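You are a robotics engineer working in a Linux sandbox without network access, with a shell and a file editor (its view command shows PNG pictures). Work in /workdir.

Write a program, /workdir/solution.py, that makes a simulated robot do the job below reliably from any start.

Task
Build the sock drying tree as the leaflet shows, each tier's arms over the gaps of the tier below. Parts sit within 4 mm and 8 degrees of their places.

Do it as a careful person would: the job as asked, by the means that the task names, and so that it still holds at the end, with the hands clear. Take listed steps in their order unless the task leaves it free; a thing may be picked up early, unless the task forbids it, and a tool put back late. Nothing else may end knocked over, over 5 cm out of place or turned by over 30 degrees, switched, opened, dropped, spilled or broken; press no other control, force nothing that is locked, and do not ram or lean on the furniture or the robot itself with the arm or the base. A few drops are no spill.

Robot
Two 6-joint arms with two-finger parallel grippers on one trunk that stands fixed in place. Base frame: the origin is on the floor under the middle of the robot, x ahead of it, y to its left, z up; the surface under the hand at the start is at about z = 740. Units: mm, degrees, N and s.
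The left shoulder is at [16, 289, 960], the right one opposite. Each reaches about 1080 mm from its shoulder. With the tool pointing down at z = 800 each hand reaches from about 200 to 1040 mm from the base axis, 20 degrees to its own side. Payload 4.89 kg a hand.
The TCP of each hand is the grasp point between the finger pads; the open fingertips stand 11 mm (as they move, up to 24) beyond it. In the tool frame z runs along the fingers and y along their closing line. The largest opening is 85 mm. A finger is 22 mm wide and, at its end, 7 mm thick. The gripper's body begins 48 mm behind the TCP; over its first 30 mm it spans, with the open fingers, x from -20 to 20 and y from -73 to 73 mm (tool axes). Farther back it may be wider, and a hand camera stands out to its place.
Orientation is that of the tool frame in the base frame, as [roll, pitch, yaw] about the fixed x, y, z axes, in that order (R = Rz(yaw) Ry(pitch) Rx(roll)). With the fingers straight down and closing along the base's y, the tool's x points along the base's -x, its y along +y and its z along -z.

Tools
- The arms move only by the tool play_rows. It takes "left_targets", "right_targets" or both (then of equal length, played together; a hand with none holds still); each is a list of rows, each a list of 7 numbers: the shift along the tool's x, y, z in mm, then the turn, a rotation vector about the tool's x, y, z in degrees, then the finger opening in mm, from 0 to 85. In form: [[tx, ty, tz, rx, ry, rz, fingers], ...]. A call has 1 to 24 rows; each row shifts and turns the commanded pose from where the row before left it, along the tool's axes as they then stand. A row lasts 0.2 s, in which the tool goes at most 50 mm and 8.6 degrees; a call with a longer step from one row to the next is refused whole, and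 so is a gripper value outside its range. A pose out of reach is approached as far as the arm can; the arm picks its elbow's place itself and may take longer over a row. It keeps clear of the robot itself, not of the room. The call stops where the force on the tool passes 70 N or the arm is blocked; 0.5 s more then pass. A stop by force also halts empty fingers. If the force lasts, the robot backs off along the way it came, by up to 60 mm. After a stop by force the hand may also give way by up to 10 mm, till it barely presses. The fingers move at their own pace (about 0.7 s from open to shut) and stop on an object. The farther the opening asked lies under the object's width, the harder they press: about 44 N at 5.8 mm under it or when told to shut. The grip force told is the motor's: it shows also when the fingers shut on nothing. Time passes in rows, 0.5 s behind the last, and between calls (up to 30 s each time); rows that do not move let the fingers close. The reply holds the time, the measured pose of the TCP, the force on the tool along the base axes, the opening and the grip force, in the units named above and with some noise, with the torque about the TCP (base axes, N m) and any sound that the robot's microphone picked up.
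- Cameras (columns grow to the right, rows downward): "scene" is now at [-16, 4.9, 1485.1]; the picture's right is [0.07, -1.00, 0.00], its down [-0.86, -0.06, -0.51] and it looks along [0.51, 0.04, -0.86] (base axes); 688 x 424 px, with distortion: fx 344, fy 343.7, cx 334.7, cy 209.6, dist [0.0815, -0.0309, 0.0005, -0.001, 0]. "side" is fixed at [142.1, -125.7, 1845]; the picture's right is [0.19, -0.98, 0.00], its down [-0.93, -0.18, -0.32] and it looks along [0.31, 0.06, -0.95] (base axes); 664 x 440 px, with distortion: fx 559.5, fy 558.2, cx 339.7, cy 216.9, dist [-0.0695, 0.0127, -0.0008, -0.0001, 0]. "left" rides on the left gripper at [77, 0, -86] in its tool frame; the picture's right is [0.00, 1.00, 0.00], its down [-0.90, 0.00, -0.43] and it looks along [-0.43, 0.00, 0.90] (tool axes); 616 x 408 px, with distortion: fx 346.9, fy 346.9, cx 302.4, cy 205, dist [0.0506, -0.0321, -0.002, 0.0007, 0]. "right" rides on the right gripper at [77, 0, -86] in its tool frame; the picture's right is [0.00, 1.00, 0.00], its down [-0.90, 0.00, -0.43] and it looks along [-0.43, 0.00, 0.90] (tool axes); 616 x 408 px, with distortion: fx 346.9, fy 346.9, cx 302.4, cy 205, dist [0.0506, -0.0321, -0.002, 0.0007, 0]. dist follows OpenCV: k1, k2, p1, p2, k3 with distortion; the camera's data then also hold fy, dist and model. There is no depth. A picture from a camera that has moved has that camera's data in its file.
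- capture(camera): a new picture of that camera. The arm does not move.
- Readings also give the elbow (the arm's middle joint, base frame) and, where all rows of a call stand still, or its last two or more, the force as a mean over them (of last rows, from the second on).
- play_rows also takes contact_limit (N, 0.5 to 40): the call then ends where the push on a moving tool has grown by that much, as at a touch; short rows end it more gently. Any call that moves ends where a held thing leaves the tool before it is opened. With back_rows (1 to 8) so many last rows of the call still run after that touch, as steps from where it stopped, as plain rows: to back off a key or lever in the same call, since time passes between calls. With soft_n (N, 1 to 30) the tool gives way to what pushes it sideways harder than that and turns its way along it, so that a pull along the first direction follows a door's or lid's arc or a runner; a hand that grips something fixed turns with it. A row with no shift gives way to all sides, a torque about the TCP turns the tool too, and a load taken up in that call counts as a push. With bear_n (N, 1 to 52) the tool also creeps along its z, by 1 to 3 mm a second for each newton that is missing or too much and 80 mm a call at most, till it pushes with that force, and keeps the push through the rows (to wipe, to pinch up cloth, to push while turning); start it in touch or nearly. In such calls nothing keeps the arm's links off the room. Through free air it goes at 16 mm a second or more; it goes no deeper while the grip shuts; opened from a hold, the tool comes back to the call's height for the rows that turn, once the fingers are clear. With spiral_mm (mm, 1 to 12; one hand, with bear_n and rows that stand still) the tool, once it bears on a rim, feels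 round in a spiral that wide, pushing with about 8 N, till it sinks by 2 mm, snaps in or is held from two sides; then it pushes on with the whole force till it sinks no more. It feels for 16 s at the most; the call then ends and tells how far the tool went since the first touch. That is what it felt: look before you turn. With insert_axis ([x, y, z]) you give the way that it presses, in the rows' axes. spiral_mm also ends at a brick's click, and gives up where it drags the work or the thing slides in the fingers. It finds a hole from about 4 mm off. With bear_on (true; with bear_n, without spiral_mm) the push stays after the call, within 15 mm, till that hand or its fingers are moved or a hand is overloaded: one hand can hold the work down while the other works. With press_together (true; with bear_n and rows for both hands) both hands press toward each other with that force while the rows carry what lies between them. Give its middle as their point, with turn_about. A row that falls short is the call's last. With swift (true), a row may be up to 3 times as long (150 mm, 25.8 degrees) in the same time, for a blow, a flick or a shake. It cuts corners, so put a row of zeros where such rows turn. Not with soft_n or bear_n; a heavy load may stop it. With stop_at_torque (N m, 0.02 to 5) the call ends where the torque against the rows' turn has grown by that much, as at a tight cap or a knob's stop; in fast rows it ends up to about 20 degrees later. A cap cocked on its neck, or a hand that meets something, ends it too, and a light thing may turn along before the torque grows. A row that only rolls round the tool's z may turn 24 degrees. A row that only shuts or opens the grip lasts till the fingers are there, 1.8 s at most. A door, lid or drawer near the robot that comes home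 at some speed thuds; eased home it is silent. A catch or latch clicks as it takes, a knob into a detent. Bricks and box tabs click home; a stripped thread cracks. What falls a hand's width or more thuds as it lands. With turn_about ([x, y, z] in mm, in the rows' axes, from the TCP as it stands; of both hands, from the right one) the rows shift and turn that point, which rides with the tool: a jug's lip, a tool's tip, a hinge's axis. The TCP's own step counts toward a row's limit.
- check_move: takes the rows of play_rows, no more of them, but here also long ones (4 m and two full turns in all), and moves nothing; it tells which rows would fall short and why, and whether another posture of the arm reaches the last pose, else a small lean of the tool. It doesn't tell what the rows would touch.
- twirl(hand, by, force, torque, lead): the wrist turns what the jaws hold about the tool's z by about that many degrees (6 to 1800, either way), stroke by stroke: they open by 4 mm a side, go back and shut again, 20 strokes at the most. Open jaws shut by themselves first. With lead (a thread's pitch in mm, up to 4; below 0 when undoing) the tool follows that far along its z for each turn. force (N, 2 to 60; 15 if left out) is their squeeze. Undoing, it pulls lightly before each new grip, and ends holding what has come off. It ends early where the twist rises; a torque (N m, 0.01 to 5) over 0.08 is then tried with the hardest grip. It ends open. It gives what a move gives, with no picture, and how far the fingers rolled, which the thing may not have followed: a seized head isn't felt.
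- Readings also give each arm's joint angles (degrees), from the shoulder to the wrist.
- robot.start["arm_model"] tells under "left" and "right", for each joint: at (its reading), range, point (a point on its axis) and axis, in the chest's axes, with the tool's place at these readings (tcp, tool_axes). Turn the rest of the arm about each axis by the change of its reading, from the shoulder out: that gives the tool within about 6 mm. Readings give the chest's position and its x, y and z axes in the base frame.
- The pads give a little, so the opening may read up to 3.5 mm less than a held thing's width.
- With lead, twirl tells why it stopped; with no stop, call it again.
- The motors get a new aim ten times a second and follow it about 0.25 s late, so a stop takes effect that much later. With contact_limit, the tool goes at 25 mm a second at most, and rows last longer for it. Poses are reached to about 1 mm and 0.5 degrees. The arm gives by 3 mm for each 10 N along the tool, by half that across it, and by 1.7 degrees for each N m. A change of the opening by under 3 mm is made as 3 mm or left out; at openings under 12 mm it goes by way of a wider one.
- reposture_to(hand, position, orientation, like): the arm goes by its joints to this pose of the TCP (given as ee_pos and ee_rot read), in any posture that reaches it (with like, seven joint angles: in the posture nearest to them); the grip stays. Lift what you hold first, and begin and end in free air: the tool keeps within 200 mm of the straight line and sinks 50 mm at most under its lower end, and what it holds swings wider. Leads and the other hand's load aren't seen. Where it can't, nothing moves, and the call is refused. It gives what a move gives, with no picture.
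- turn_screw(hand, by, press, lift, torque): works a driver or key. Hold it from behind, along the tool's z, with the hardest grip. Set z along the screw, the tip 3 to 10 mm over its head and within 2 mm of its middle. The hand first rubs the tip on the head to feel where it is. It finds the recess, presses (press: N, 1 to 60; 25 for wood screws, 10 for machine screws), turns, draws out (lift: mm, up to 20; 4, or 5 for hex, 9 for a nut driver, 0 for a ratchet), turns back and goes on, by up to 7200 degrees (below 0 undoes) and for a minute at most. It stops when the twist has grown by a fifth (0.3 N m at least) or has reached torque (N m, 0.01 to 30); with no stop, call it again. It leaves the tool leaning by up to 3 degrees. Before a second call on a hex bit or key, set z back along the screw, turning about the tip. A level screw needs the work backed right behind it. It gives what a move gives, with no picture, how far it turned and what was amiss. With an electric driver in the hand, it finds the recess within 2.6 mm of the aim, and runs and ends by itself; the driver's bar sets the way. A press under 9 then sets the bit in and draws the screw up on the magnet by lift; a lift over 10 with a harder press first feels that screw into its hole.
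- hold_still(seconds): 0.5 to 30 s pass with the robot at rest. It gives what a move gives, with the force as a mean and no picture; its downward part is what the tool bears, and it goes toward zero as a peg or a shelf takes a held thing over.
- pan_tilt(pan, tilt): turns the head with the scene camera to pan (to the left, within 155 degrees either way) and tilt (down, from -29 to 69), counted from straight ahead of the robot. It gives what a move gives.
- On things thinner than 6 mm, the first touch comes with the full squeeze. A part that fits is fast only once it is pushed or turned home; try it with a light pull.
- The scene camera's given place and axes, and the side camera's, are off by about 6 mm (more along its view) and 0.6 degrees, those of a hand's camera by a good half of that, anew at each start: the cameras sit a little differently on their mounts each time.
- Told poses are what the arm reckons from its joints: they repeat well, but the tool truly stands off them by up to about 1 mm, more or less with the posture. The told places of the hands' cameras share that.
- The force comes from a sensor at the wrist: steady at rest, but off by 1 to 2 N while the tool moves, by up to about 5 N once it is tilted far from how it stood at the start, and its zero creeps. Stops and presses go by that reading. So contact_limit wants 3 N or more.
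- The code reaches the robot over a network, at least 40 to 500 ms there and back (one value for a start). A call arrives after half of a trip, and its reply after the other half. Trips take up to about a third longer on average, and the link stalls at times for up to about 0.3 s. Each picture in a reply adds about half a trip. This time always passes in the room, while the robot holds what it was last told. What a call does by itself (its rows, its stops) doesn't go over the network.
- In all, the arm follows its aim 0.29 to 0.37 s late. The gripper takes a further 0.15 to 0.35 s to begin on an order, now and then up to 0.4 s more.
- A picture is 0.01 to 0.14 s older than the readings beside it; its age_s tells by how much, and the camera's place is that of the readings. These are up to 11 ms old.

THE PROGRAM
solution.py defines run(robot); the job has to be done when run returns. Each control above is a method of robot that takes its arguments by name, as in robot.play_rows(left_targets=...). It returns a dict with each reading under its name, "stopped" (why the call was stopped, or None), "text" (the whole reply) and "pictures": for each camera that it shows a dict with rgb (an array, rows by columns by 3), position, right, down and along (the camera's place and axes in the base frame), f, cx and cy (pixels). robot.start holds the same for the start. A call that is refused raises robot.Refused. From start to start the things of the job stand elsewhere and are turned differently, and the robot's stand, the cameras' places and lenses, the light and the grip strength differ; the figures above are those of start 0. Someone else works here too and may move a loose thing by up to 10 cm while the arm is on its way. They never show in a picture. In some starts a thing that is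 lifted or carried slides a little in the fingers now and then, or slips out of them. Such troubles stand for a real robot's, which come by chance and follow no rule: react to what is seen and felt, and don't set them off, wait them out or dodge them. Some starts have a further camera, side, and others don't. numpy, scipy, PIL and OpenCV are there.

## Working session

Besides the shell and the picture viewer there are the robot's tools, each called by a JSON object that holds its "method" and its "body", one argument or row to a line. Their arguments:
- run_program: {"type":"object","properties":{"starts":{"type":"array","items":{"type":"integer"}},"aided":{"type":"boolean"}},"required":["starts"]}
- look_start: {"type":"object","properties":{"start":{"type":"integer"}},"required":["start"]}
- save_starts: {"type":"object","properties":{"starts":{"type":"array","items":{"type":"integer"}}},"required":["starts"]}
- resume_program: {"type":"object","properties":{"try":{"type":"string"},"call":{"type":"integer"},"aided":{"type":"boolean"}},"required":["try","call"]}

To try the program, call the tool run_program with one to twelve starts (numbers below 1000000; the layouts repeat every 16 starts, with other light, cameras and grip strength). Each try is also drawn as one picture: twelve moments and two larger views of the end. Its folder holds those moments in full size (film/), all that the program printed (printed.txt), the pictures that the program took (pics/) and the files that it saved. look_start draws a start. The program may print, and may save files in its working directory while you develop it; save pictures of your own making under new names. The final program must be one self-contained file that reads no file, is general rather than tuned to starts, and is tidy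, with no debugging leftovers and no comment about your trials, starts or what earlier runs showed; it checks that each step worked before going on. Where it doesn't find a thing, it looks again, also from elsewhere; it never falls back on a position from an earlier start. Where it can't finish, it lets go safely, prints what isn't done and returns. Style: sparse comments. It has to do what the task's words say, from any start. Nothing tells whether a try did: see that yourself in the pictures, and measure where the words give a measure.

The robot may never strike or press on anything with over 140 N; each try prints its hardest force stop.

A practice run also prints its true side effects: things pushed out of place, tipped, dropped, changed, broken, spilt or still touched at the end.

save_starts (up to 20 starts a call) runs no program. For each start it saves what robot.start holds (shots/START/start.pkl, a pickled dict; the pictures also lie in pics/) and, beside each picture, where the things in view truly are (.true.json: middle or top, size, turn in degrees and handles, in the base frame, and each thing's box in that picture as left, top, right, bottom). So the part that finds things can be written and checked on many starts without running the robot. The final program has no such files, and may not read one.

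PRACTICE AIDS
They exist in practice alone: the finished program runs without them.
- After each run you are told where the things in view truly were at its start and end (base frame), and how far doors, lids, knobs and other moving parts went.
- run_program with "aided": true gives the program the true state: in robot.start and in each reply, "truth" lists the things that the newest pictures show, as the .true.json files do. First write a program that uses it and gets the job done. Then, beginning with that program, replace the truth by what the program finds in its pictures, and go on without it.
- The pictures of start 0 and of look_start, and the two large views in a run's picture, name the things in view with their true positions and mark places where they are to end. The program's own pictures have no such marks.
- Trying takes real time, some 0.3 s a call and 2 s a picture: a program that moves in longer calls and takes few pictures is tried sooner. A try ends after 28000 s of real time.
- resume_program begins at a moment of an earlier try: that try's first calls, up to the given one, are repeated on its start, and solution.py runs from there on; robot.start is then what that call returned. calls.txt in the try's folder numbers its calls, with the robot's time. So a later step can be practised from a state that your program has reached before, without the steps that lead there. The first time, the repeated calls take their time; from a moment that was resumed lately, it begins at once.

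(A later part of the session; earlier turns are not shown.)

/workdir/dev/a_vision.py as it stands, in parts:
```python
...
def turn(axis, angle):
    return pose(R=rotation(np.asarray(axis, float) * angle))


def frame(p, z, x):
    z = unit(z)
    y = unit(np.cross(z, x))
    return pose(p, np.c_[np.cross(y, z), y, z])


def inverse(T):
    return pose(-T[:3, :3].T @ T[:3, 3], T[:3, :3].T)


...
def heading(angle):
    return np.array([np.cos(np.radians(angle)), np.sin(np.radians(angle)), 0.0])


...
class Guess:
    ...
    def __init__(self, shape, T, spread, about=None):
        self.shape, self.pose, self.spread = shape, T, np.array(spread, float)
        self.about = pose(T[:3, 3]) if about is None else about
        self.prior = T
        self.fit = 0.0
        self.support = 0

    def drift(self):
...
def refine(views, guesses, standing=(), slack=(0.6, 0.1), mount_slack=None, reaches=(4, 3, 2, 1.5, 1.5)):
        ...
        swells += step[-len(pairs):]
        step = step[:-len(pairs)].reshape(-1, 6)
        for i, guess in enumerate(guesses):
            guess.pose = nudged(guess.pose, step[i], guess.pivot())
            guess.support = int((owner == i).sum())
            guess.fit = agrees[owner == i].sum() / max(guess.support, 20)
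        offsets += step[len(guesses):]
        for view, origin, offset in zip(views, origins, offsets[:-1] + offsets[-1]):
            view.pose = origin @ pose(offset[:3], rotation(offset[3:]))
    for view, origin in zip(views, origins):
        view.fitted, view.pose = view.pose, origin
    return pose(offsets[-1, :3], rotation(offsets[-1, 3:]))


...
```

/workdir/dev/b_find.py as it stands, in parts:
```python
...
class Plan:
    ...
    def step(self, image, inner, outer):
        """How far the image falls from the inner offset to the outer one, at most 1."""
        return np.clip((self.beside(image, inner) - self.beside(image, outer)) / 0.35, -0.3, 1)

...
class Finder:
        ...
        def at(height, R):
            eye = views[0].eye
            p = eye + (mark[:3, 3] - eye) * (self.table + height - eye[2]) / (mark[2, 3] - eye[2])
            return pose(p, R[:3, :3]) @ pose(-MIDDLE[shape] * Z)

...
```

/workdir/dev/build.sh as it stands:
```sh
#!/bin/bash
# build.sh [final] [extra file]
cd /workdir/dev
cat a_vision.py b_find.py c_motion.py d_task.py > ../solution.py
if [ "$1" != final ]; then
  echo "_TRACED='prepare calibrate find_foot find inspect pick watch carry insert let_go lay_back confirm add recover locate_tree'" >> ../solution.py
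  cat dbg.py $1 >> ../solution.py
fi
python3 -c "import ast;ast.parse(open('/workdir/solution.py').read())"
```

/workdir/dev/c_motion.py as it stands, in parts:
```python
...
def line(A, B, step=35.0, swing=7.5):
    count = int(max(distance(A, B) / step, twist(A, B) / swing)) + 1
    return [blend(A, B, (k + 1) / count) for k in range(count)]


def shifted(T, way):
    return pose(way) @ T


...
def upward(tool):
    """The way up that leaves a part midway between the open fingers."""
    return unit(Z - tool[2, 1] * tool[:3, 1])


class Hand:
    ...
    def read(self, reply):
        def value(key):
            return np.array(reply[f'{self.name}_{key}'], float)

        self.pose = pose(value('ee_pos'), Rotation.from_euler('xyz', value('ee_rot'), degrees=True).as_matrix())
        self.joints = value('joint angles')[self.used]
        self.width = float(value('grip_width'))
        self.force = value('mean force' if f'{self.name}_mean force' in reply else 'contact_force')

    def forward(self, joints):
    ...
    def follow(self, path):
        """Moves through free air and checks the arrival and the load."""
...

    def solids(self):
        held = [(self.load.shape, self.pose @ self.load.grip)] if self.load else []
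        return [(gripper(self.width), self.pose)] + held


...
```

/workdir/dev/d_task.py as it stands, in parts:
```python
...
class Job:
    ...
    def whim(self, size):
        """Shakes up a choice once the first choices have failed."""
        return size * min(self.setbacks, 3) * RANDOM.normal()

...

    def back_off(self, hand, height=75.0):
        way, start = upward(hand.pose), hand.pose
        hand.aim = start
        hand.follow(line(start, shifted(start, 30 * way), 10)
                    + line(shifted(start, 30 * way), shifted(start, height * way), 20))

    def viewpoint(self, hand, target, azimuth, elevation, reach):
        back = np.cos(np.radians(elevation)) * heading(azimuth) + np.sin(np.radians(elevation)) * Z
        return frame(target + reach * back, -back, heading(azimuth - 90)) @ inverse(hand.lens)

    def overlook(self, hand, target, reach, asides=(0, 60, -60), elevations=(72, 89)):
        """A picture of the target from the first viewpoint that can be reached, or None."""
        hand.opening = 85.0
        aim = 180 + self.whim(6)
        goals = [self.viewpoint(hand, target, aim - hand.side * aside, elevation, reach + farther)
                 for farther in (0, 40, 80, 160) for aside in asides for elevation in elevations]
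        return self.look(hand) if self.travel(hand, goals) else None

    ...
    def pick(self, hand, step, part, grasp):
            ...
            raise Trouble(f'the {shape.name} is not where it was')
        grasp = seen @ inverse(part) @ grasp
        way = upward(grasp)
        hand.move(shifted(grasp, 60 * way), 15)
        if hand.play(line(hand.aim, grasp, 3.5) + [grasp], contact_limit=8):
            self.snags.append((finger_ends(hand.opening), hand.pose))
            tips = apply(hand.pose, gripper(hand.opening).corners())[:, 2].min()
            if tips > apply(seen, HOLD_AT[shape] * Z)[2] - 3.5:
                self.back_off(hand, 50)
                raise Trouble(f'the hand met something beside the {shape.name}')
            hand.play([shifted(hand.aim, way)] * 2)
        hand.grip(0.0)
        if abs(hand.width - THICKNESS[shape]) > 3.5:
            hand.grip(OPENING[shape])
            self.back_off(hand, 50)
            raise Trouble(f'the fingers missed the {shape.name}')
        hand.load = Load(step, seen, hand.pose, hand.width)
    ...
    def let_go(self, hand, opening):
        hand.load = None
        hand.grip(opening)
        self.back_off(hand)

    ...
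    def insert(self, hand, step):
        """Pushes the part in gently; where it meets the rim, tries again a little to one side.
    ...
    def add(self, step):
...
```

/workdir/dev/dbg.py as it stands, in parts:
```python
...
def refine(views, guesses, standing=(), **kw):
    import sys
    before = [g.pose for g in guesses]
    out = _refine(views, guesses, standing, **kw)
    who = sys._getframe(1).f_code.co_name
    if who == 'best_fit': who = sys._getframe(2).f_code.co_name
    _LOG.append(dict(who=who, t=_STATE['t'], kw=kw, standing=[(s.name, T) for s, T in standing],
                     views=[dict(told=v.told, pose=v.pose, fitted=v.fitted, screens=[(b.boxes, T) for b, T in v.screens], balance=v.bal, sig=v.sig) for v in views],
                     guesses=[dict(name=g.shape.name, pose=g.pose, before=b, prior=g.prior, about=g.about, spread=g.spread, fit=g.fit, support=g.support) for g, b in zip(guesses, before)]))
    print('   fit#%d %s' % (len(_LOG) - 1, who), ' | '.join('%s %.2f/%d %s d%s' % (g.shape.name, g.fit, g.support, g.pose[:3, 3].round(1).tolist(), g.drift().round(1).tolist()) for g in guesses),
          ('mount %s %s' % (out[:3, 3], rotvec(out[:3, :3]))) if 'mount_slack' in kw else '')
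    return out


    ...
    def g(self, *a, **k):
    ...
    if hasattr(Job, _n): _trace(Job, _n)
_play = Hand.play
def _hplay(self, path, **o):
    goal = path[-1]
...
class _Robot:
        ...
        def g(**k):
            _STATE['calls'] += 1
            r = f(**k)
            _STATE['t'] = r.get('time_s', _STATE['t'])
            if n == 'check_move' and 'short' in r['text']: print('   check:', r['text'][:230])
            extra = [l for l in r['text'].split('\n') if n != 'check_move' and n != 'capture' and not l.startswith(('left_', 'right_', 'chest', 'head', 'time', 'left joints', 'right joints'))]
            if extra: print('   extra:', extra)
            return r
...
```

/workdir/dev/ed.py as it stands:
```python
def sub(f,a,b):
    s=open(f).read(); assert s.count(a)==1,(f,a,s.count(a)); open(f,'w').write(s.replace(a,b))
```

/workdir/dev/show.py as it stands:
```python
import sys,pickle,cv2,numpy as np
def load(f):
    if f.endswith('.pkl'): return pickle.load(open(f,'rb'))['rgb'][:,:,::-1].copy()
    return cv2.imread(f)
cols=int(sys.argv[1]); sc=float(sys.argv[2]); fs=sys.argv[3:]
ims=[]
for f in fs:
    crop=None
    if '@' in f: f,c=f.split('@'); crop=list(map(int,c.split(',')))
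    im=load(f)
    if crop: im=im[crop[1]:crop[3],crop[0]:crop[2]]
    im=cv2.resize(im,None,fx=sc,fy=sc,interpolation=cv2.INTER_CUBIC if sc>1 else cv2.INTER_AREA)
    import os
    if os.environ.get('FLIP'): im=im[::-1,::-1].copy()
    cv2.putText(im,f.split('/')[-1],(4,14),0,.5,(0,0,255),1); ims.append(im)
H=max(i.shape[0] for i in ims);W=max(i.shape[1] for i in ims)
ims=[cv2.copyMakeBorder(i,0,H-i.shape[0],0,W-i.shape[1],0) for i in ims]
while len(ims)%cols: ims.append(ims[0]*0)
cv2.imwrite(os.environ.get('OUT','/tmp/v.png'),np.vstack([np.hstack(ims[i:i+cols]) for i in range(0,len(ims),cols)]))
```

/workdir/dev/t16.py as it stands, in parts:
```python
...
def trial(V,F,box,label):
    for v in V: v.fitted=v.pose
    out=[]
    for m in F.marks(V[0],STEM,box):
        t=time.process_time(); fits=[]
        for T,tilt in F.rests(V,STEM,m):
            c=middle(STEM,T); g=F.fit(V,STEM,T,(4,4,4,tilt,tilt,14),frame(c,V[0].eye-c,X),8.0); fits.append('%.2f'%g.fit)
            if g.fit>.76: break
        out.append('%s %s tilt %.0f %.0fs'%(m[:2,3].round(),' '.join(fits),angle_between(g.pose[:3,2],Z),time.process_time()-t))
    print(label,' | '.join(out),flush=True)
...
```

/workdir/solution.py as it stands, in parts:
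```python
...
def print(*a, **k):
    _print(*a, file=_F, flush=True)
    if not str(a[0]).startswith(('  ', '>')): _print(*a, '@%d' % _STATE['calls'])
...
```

{"method": "run_program", "body": {
  "starts": [1012,1001],
  "aided": true
}}

```text
start 1012: the program ran to its end; ended at 835 s after 358 calls; force stops 0; side effects: none; picture: runs/032_start1012/film.png
truly, at the start (base frame, mm): drying tree foot middle [526.0, -23.0, 758.0], turned -20.0 degrees; tree stem middle [596.0, 223.0, 784.0], turned -86.0 degrees; wooden arm middle [375.0, -314.0, 762.0], turned -176.0 degrees; wooden arm middle [408.0, -312.0, 762.0], turned 4.0 degrees; wooden arm middle [440.0, -310.0, 762.0], turned 4.0 degrees; tree stem middle [520.0, 328.0, 784.0], turned -46.0 degrees; wooden arm middle [472.0, -308.0, 762.0], turned 4.0 degrees; wooden arm middle [504.0, -306.0, 762.0], turned 4.0 degrees; wooden arm middle [535.0, -304.0, 762.0], turned -176.0 degrees; tree stem middle [412.0, 241.0, 784.0], turned -116.0 degrees; wooden arm middle [568.0, -302.0, 762.0], turned 4.0 degrees; wooden arm middle [600.0, -300.0, 762.0], turned 4.0 degrees; wooden arm middle [631.0, -298.0, 762.0], turned -176.0 degrees; wooden finial middle [411.0, 359.0, 767.0], turned -96.0 degrees; drying tree leaflet middle [884.0, -68.0, 873.0], turned -105.0 degrees; grey dowel tray middle [503.0, -308.0, 751.0], turned -86.0 degrees
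truly, at the end (base frame, mm): drying tree foot middle [527.0, -23.0, 758.0], turned -20.0 degrees; tree stem middle [596.0, 223.0, 784.0], turned -86.0 degrees; wooden arm middle [579.0, 21.0, 835.0], turned -123.0 degrees; wooden arm middle [475.0, -65.0, 895.0], turned 31.0 degrees; wooden arm middle [445.0, -309.0, 762.0], turned 4.0 degrees; tree stem middle [534.0, -25.0, 857.0], turned -21.0 degrees; wooden arm middle [476.0, -299.0, 762.0], turned 4.0 degrees; wooden arm middle [516.0, 45.0, 895.0], turned -97.0 degrees; wooden arm middle [539.0, -89.0, 835.0], turned 117.0 degrees; tree stem middle [528.0, -31.0, 797.0], turned -80.0 degrees; wooden arm middle [672.0, -127.0, 748.0], turned 35.0 degrees; wooden arm middle [463.0, 1.0, 835.0], turned -36.0 degrees; wooden arm middle [709.0, -151.0, 748.0], turned -138.0 degrees; wooden finial middle [411.0, 359.0, 767.0], turned -96.0 degrees; grey stem tray middle [510.0, 284.0, 751.0], turned -96.0 degrees; grey dowel tray middle [508.0, -307.0, 751.0], turned -86.0 degrees
INJECTED drop of arm step 1 at [ 630. -290.  951.] @98
Setback: the arm slipped out. @98
INJECTED drop of arm step 3 at [ 558. -214.  915.] @185
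Setback: the arm slipped out. @185
Setback: the hand met something beside the arm. @215
INJECTED drop of arm step 6 at [ 476. -316.  814.] @310
Setback: the arm slipped out. @310
END t=834 calls=355 cpu=185 @355
INJECTION test done @355

start 1001: the program ran to its end; ended at 657 s after 310 calls; force stops 0; side effects: none; picture: runs/032_start1001/film.png
truly, at the start (base frame, mm): drying tree foot middle [505.0, 52.0, 758.0], turned 70.0 degrees; tree stem middle [528.0, 266.0, 784.0], turned -82.0 degrees; wooden arm middle [330.0, -251.0, 762.0], turned -172.0 degrees; wooden arm middle [363.0, -246.0, 762.0], turned 8.0 degrees; wooden arm middle [394.0, -242.0, 762.0], turned 8.0 degrees; tree stem middle [447.0, 367.0, 784.0], turned -42.0 degrees; wooden arm middle [426.0, -237.0, 762.0], turned 8.0 degrees; wooden arm middle [458.0, -233.0, 762.0], turned 8.0 degrees; wooden arm middle [488.0, -228.0, 762.0], turned -172.0 degrees; tree stem middle [344.0, 274.0, 784.0], turned -112.0 degrees; wooden arm middle [521.0, -224.0, 762.0], turned 8.0 degrees; wooden arm middle [553.0, -219.0, 762.0], turned 8.0 degrees; wooden arm middle [584.0, -215.0, 762.0], turned -172.0 degrees; wooden finial middle [337.0, 392.0, 767.0], turned -92.0 degrees; grey dowel tray middle [458.0, -235.0, 751.0], turned -82.0 degrees; grey stem tray middle [439.0, 323.0, 751.0], turned -92.0 degrees
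truly, at the end (base frame, mm): drying tree foot middle [505.0, 52.0, 758.0], turned 70.0 degrees; tree stem middle [528.0, 266.0, 784.0], turned -82.0 degrees; wooden arm middle [335.0, -250.0, 762.0], turned -172.0 degrees; wooden arm middle [368.0, -245.0, 762.0], turned 8.0 degrees; wooden arm middle [462.0, 103.0, 895.0], turned 158.0 degrees; tree stem middle [503.0, 44.0, 857.0], turned -110.0 degrees; wooden arm middle [572.0, 63.0, 895.0], turned 174.0 degrees; wooden arm middle [549.0, 0.0, 835.0], turned 114.0 degrees; wooden arm middle [494.0, -228.0, 762.0], turned -173.0 degrees; tree stem middle [511.0, 45.0, 797.0], turned -50.0 degrees; wooden arm middle [514.0, -218.0, 766.0], turned -30.0 degrees; wooden arm middle [438.0, 40.0, 835.0], turned -6.0 degrees; wooden arm middle [528.0, 115.0, 835.0], turned 25.0 degrees; wooden finial middle [337.0, 392.0, 767.0], turned -92.0 degrees; grey stem tray middle [439.0, 323.0, 751.0], turned -92.0 degrees; drying tree leaflet middle [816.0, 4.0, 873.0], turned -99.0 degrees
INJECTED drop of arm step 1 at [ 585. -224.  828.] @93
Setback: the arm slipped out. @93
INJECTED drop of arm step 3 at [ 525. -233.  814.] @169
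Setback: the arm slipped out. @169
INJECTED drop of arm step 6 at [423. -52. 974.] @266
Setback: the arm slipped out. @266
END t=657 calls=307 cpu=138 @307
INJECTION test done @307
```

```bash
cd /workdir/dev; cat why.py; grep -n "TRUE\|^> \(find\|inspect\|pick\|add\)\|INJ" ../runs/032_start1012/log.txt | sed -n 4,60p
```

```text
"""why.py RUN/START fit# step : why a stray (pose of that logged fit) has no plan"""
import sys,collections
exec(open('/workdir/dev/mock.py').read().split("if __name__")[0])
import glob
def state(r,n,k):
    a,_,b=r.partition('/'); D='/workdir/runs/%03d_start%s'%(int(a),b); L=pickle.load(open(D+'/fits.pkl','rb')); e=L[n]
    SH={s.name:s for s in (FOOT,STEM,ARM,FINIAL)}
    job=setup(int(b)%16,0); job.tree=[(SH[s],T) for s,T in e['standing'] if s in SH]; job.table=job.foot[2]-36
    g=e['guesses'][0]; shape=SH[g['name']]; job.loose={STEM:[],ARM:[],FINIAL:[]}; job.loose[shape]=[g['pose']]
    return job,shape,g['pose']
if __name__=='__main__':
    job,shape,T=state(sys.argv[1],int(sys.argv[2]),0); step=STEPS[int(sys.argv[3])]
    print('foot',job.foot,'table',job.table,'part',T[:3,3],T[:3,2].round(2).tolist(),'lowest',lowest(shape,T),len(job.tree),'leaflet',job.keep_out[0][1][:3,3])
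    for hand in job.hands:
        for g in job.grasps(hand,shape,T):
            down = [shifted(g, h * upward(g)) for h in (60, 40, 25, 15, 7, 0)]; body=gripper(OPENING[shape]).surface(3)
            why=[s.name if hasattr(s,'name') else 'leaflet' for s,P in job.standing() if job.touches(body,[raised(D,0) for D in down],0.5,[(s,P)]) and min(apply(D,body)[:,2].min() for D in down)>job.table+.5]
            load=Load(step,T,g)
            print(hand.name[0],'slant',round(angle_between(-g[:3,2],T[:3,2])),'roll %.2f'%g[2,1],'back %.1f'%np.linalg.norm(g[:3,3]-apply(T,HOLD_AT[shape]*Z)),'low %.1f'%(apply(g,body)[:,2].min()-job.table),'bend',[round(min(999,hand.bend(P))) for P in (g,down[0],raised(g,120),raised(g,180))],why,'berth',next(job.berths(hand,step,load,16),None) is not None)
99:> inspect stem . t=77 call=45 cpu=17
117:> pick left stem/. . . t=103 call=55 cpu=24
141:> add arm/0 t=134 call=71 cpu=30
142:> find arm/0 t=134 call=71 cpu=30
146:> inspect arm . t=148 call=77 cpu=33
197:> pick right arm/0 . . t=186 call=88 cpu=45
213:INJECTED drop of arm step 1 at [ 630. -290.  951.]
214:  TRUE wooden arm [706.0, -153.0, 748.0] -143.0 89
224:> find_foot right . t=221 call=107 cpu=46
238:> add arm/0 t=228 call=111 cpu=49
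239:> find arm/0 t=228 call=111 cpu=49
241:> inspect arm . t=234 call=114 cpu=52
264:> inspect arm . t=246 call=120 cpu=58
311:> pick right arm/0 . . t=290 call=132 cpu=68
337:> add arm/1 t=323 call=148 cpu=73
342:> pick right arm/1 . . t=336 call=153 cpu=73
368:> add arm/2 t=371 call=169 cpu=78
373:> pick right arm/2 . . t=390 call=175 cpu=78
389:INJECTED drop of arm step 3 at [ 558. -214.  915.]
390:  TRUE wooden arm [672.0, -127.0, 748.0] 35.0 89
391:  TRUE wooden arm [709.0, -151.0, 748.0] -141.0 89
401:> find_foot right . t=425 call=194 cpu=79
414:> add arm/2 t=431 call=197 cpu=83
415:> find arm/2 t=431 call=197 cpu=83
417:> inspect arm . t=438 call=200 cpu=86
458:> pick right arm/2 . . t=473 call=211 cpu=96
475:> find_foot right . t=493 call=222 cpu=97
488:> add arm/2 t=498 call=225 cpu=100
489:> find arm/2 t=498 call=225 cpu=100
491:> inspect arm . t=505 call=228 cpu=103
557:> pick right arm/2 . . t=557 call=240 cpu=129
584:> add stem/. t=586 call=255 cpu=134
588:> pick left stem/. . . t=603 call=260 cpu=135
612:> add arm/0 t=634 call=276 cpu=141
616:> pick right arm/0 . . t=657 call=281 cpu=146
642:> add arm/1 t=693 call=297 cpu=151
647:> pick right arm/1 . . t=713 call=303 cpu=156
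659:INJECTED drop of arm step 6 at [ 476. -316.  814.]
660:  TRUE wooden arm [672.0, -127.0, 748.0] 35.0 89
661:  TRUE wooden arm [709.0, -151.0, 748.0] -138.0 89
672:> find_foot right . t=746 call=320 cpu=156
685:> add arm/1 t=752 call=323 cpu=160
686:> find arm/1 t=752 call=323 cpu=160
688:> inspect arm . t=759 call=326 cpu=163
709:> pick right arm/1 . . t=799 call=337 cpu=178
740:INJECTION test done
```

```bash
cd /workdir/dev; sed -n '415,475p' ../runs/032_start1012/log.txt | cut -c1-170 | grep -v "best_fit\| play " | awk '!/fit#/ || /0\.[6-9][0-9]\//' | head -40; ls ../runs/032_start1012/pics | sed -n '/^2[12]/p' | grep png | head -12
```

```text
> find arm/2 t=431 call=197 cpu=83
> inspect arm . t=438 call=200 cpu=86
   fit#260 fit arm 0.80/282 [539.9, -343.9, 760.1] d[-0.7, 2.4, 0.0, -0.1, 0.5, -0.4] 
   fit#261 fit arm 0.80/283 [539.9, -344.0, 760.2] d[-0.6, 2.3, 0.2, -0.1, 0.5, -0.4] 
   fit#263 fit arm 0.91/153 [534.8, -261.4, 760.2] d[0.0, 0.0, 1.3, -0.0, 0.0, -0.0] 
   fit#264 fit arm 0.96/288 [534.8, -261.2, 760.0] d[-0.0, 0.2, -0.1, -0.0, 0.1, 0.0] 
   fit#266 fit arm 0.82/286 [444.2, -350.0, 759.9] d[-2.3, 2.4, -0.4, 0.0, -1.2, 1.2] 
   fit#268 fit arm 0.92/171 [439.2, -267.2, 760.0] d[0.0, -0.0, 1.0, -0.0, 0.0, 0.0] 
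   fit#269 fit arm 0.96/295 [439.2, -267.2, 760.1] d[-0.0, -0.1, 0.1, -0.1, 0.1, 0.1] 
   fit#270 fit arm 0.81/288 [508.8, -346.3, 760.0] d[-1.7, 2.0, 0.2, 0.2, 0.5, -0.5] 
   fit#271 fit arm 0.82/288 [508.8, -346.2, 759.8] d[-1.8, 2.2, 0.0, 0.2, 0.5, -0.5] 
   fit#273 fit arm 0.95/169 [503.8, -263.3, 760.3] d[0.1, 0.0, 1.0, 0.0, 0.0, -0.0] 
   fit#274 fit arm 0.98/295 [503.8, -263.3, 760.1] d[-0.0, 0.0, -0.1, -0.2, -0.0, 0.1] 
   fit#275 fit arm 0.79/288 [476.7, -348.0, 760.4] d[-1.9, 2.2, 0.4, 0.1, 0.6, -0.4] 
   fit#276 fit arm 0.80/288 [476.6, -348.0, 760.2] d[-1.9, 2.3, 0.2, 0.1, 0.6, -0.4] 
   fit#278 fit arm 0.91/172 [471.6, -265.2, 760.4] d[-0.0, 0.0, 1.1, -0.0, 0.0, -0.0] 
   fit#279 fit arm 0.97/293 [471.5, -265.3, 760.4] d[0.0, -0.1, -0.1, 0.0, 0.0, 0.0] 
   fit#280 fit arm 0.71/248 [689.7, -161.6, 759.4] d[2.5, -2.1, 2.1, 2.9, 4.1, -1.5] 
   fit#281 fit arm 0.61/249 [691.9, -159.4, 755.5] d[0.7, -1.7, -6.7, -0.4, -0.2, -0.1] 
   fit#284 fit arm 0.61/243 [629.0, -88.9, 768.5] d[0.3, -0.1, 1.2, -0.2, -0.3, -0.2] 
   fit#285 fit arm 0.74/244 [691.1, -160.2, 756.7] d[1.5, -1.3, 0.9, -3.1, -0.4, -1.4] 
   fit#286 fit arm 0.81/251 [692.3, -159.4, 755.0] d[1.2, -1.2, -6.2, -6.7, -6.4, -1.2] 
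   fit#289 fit arm 0.78/248 [649.8, -89.0, 745.0] d[0.2, 0.1, -0.4, -0.2, -0.2, -0.1] 
   fit#290 fit arm 0.63/236 [683.7, -162.1, 766.8] d[1.2, -0.7, -0.4, 2.5, 6.6, -0.5] 
   fit#294 fit arm 0.61/255 [627.8, -100.4, 777.7] d[1.0, -0.9, 2.2, 0.8, 0.7, -0.2] 
> watch left arm/2 . t=469 call=209 cpu=96
> pick right arm/2 . . t=473 call=211 cpu=96
   fit#296 fit arm 0.81/124 [649.0, -91.8, 744.9] d[1.6, -1.2, -0.1, -0.1, 0.0, 4.0] 
   fit#297 fit arm 0.71/26 [648.5, -91.4, 744.9] d[0.0, 0.1, -0.6, -0.0, 0.0, 0.0] 
   fit#299 fit arm 0.85/124 [648.4, -91.0, 744.8] d[-0.1, 0.4, -0.0, -0.0, -0.0, 0.0] 
   extra: ["stopped in row 17 (right hand): the force on the tool changed by as much as was asked; the commanded pose now lies on the row's line, as far along as the tool
  !! pick the hand met something beside the arm
  !! add the hand met something beside the arm
Setback: the hand met something beside the arm.
> recover t=481 call=215 cpu=97
> locate_tree right t=484 call=217 cpu=97
> find_foot right . t=493 call=222 cpu=97
213_right.png
219_left.png
224_scene.png
```

```bash
cd /workdir/dev; sed -n '458,468p' ../runs/032_start1012/log.txt | grep play | cut -c1-150;  ls ../runs/032_start1012/pics | grep png | awk -F_ '$1>196 && $1<260' | tr '\n' ' '; P=../runs/032_start1012/pics; python3 show.py 2 1.1 $P/$(ls $P | grep png | awk -F_ '$1>205 && $1<216' | head -1) $P/213_right.png $(ls $P/* | grep "right.png" | awk -F/ '{split($NF,a,"_"); if (a[1]>213 && a[1]<226) print}' | head -2)
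```

```text
   play r 2  [ 679.1 -132.2  827.2] e [0.9 0.  0.1] 0.2 F [ 1.1 -1.   0. ] w 21.2 
   play r 19 {'contact_limit': 8} [ 679.6 -133.3  780.7] e [ 1.8 -0.8 13.6] 0.1 F [ 0.7 -1.2  1.6] w 21.2 stopped in row 17 (right hand): the force on
   play r 5  [ 679.5 -133.1  830.3] e [-0.5 -0.1 -0.4] 0.1 F [ 1.  -1.1 -0.5] w 21.2 
199_left.png 200_right.png 204_left.png 205_right.png 213_right.png 219_left.png 224_scene.png 233_scene.png 236_right.png 239_scene.png 242_right.png 245_right.png 252_right.png 
```

View /tmp/v.png

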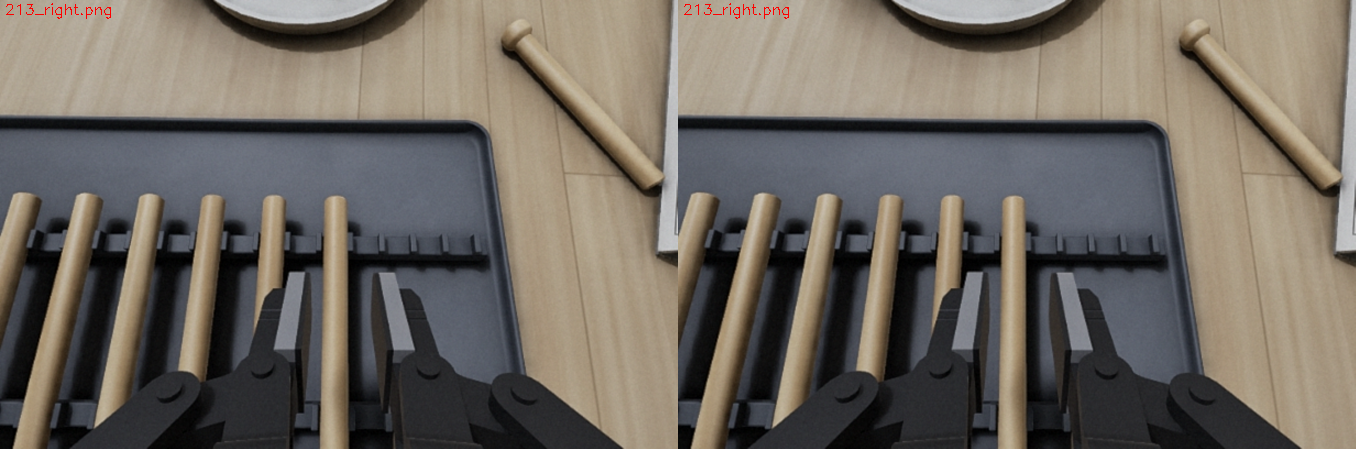

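```bash
cd /workdir/dev; awk 'length>120{print FILENAME": "FNR": "length": "$0}' a_vision.py b_find.py c_motion.py d_task.py; ./build.sh final; python3 - <<'E'
import ast,re,collections
src=open('/workdir/solution.py').read(); t=ast.parse(src)
words=collections.Counter(re.findall(r'[A-Za-z_]\w*',src))
defs=set()
for n in ast.walk(t):
    if isinstance(n,(ast.FunctionDef,ast.ClassDef)): defs.add(n.name)
    if isinstance(n,ast.Name) and isinstance(n.ctx,ast.Store): defs.add(n.id)
    if isinstance(n,ast.Attribute) and isinstance(n.ctx,ast.Store): defs.add(n.attr)
    if isinstance(n,ast.alias): defs.add(n.asname or n.name)
print('once:',[d for d in defs if words[d]<2])
loads={n.attr for n in ast.walk(t) if isinstance(n,ast.Attribute) and isinstance(n.ctx,ast.Load)}
print('attr never read:',{n.attr for n in ast.walk(t) if isinstance(n,ast.Attribute) and isinstance(n.ctx,ast.Store)}-loads)
for f in ast.walk(t):
    if isinstance(f,ast.FunctionDef):
        ld={n.id for n in ast.walk(f) if isinstance(n,ast.Name) and isinstance(n.ctx,ast.Load)}
        st={n.id for n in ast.walk(f) if isinstance(n,ast.Name) and isinstance(n.ctx,ast.Store)}|{a.arg for a in f.args.args}
        u=st-ld-{'_'}
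        if u: print(f.name,u)
E
grep -n "support" ../solution.py
```

```text
b_find.py: 108: 123:     rim = [np.max([plan.step(yellow, 8 * heading(a), r * heading(a)) for r in (15, 19, 24)], 0) for a in range(0, 360, 30)]
b_find.py: 212: 123:             lying = [at(28, turn(Z, yaw) @ turn(Y, tilt) @ turn(Z, 60)) for tilt in (66, 113) for yaw in range(0, 360, 20)]
b_find.py: 213: 123:             perched = [at(62, turn(heading(yaw), 18) @ turn(Z, roll)) for yaw in range(0, 360, 90) for roll in (0, 40, 80)]
d_task.py: 479: 135:                 merit = min(shows, 0.9) * 290 / reach - 0.3 * hidden - 0.002 * abs(azimuth - 105) - 0.004 * elevation + self.whim(0.08)
once: []
attr never read: {'force', 'fitted'}
back_off {'self'}
viewpoint {'self'}
336:        self.support = 0
421:            guess.support = int((owner == i).sum())
422:            guess.fit = agrees[owner == i].sum() / max(guess.support, 20)
1179:        """Tool poses that hold the part with the fingers off its support, best first."""
```

```bash
cd /workdir/dev; cat > /tmp/e.py <<'E'
import sys; sys.path.insert(0, '.')
from ed import sub
sub('a_vision.py', "        self.fit = 0.0\n        self.support = 0\n", "        self.fit = 0.0\n")
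sub('a_vision.py', '''            guess.support = int((owner == i).sum())
            guess.fit = agrees[owner == i].sum() / max(guess.support, 20)
''', '''            guess.fit = agrees[owner == i].sum() / max((owner == i).sum(), 20)
''')
sub('a_vision.py', "        view.fitted, view.pose = view.pose, origin\n", "        view.pose = origin\n")
sub('b_find.py', '''    rim = [np.max([plan.step(yellow, 8 * heading(a), r * heading(a)) for r in (15, 19, 24)], 0) for a in range(0, 360, 30)]
''', '''    rim = [np.max([plan.step(yellow, 8 * heading(a), r * heading(a)) for r in (15, 19, 24)], 0)
           for a in range(0, 360, 30)]
''')
sub('b_find.py', '''            lying = [at(28, turn(Z, yaw) @ turn(Y, tilt) @ turn(Z, 60)) for tilt in (66, 113) for yaw in range(0, 360, 20)]
            perched = [at(62, turn(heading(yaw), 18) @ turn(Z, roll)) for yaw in range(0, 360, 90) for roll in (0, 40, 80)]
''', '''            lying = [at(28, turn(Z, yaw) @ turn(Y, tilt) @ turn(Z, 60))
                     for tilt in (66, 113) for yaw in range(0, 360, 20)]
            perched = [at(62, turn(heading(yaw), 18) @ turn(Z, roll))
                       for yaw in range(0, 360, 90) for roll in (0, 40, 80)]
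''')
sub('d_task.py', '''                merit = min(shows, 0.9) * 290 / reach - 0.3 * hidden - 0.002 * abs(azimuth - 105) - 0.004 * elevation + self.whim(0.08)
                options.append((merit, tool))
''', '''                awkward = 0.3 * hidden + 0.002 * abs(azimuth - 105) + 0.004 * elevation
                options.append((min(shows, 0.9) * 290 / reach - awkward + self.whim(0.08), tool))
''')
sub('c_motion.py', "        self.force = value('mean force' if f'{self.name}_mean force' in reply else 'contact_force')\n", "")
sub('d_task.py', '''    def back_off(self, hand, height=75.0):
        way, start = upward(hand.pose), hand.pose
        hand.aim = start
        hand.follow(line(start, shifted(start, 30 * way), 10)
                    + line(shifted(start, 30 * way), shifted(start, height * way), 20))

    def viewpoint(self, hand, target, azimuth, elevation, reach):
        back = np.cos(np.radians(elevation)) * heading(azimuth) + np.sin(np.radians(elevation)) * Z
        return frame(target + reach * back, -back, heading(azimuth - 90)) @ inverse(hand.lens)

''', '')
sub('c_motion.py', '''    def solids(self):
''', '''    def back_off(self, height=75.0):
        self.aim = self.pose
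        clear, goal = (shifted(self.pose, rise * upward(self.pose)) for rise in (30, height))
        self.follow(line(self.pose, clear, 10) + line(clear, goal, 20))

    def viewpoint(self, target, azimuth, elevation, reach):
        """The tool pose at which the hand's camera faces the target."""
        back = np.cos(np.radians(elevation)) * heading(azimuth) + np.sin(np.radians(elevation)) * Z
        return frame(target + reach * back, -back, heading(azimuth - 90)) @ inverse(self.lens)

    def solids(self):
''')
s = open('d_task.py').read()
s = s.replace('self.back_off(hand, ', 'hand.back_off(').replace('self.back_off(hand)', 'hand.back_off()').replace('self.viewpoint(hand, ', 'hand.viewpoint(')
open('d_task.py', 'w').write(s)
s = open('dbg.py').read()
s = s.replace("fitted=v.fitted", "fitted=v.pose").replace("support=g.support", "support=0").replace("g.fit, g.support,", "g.fit, 0,")
s = s.replace("_play = Hand.play\n", """_play, _read = Hand.play, Hand.read
def _hread(self, reply):
    _read(self, reply); self.force = np.array(reply[self.name + '_contact_force'], float)
Hand.read = _hread
""")
open('dbg.py', 'w').write(s)
E
python3 /tmp/e.py; grep -n "back_off\|viewpoint" *.py | grep -v "^[a-d]_" | head; awk 'length>120{print FILENAME": "FNR": "length}' a_vision.py b_find.py c_motion.py d_task.py; ./build.sh final; wc ../solution.py; time python3 mock.py "[(3,10,0,0),(6,40,0,0)]" 2>&1 | tail -5
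```

```text
x_drop.py:29:                hand.grip(THICKNESS[step[0]] + 10); job.back_off(hand, 60)
 1558  9257 75156 ../solution.py
(3, 10, 0, 0) x439 gap 320  cal5 cal5 0 45 45 45 0 45 45 45 0 45 45 45 12f cpu 8
(6, 40, 0, 0) x447 gap 276  cal5 cal5 0 55 65 65 0 65 55 55f 0 55 55 65 12f cpu 9
real	0m11.511s
user	0m19.513s
sys	0m0.282s
```

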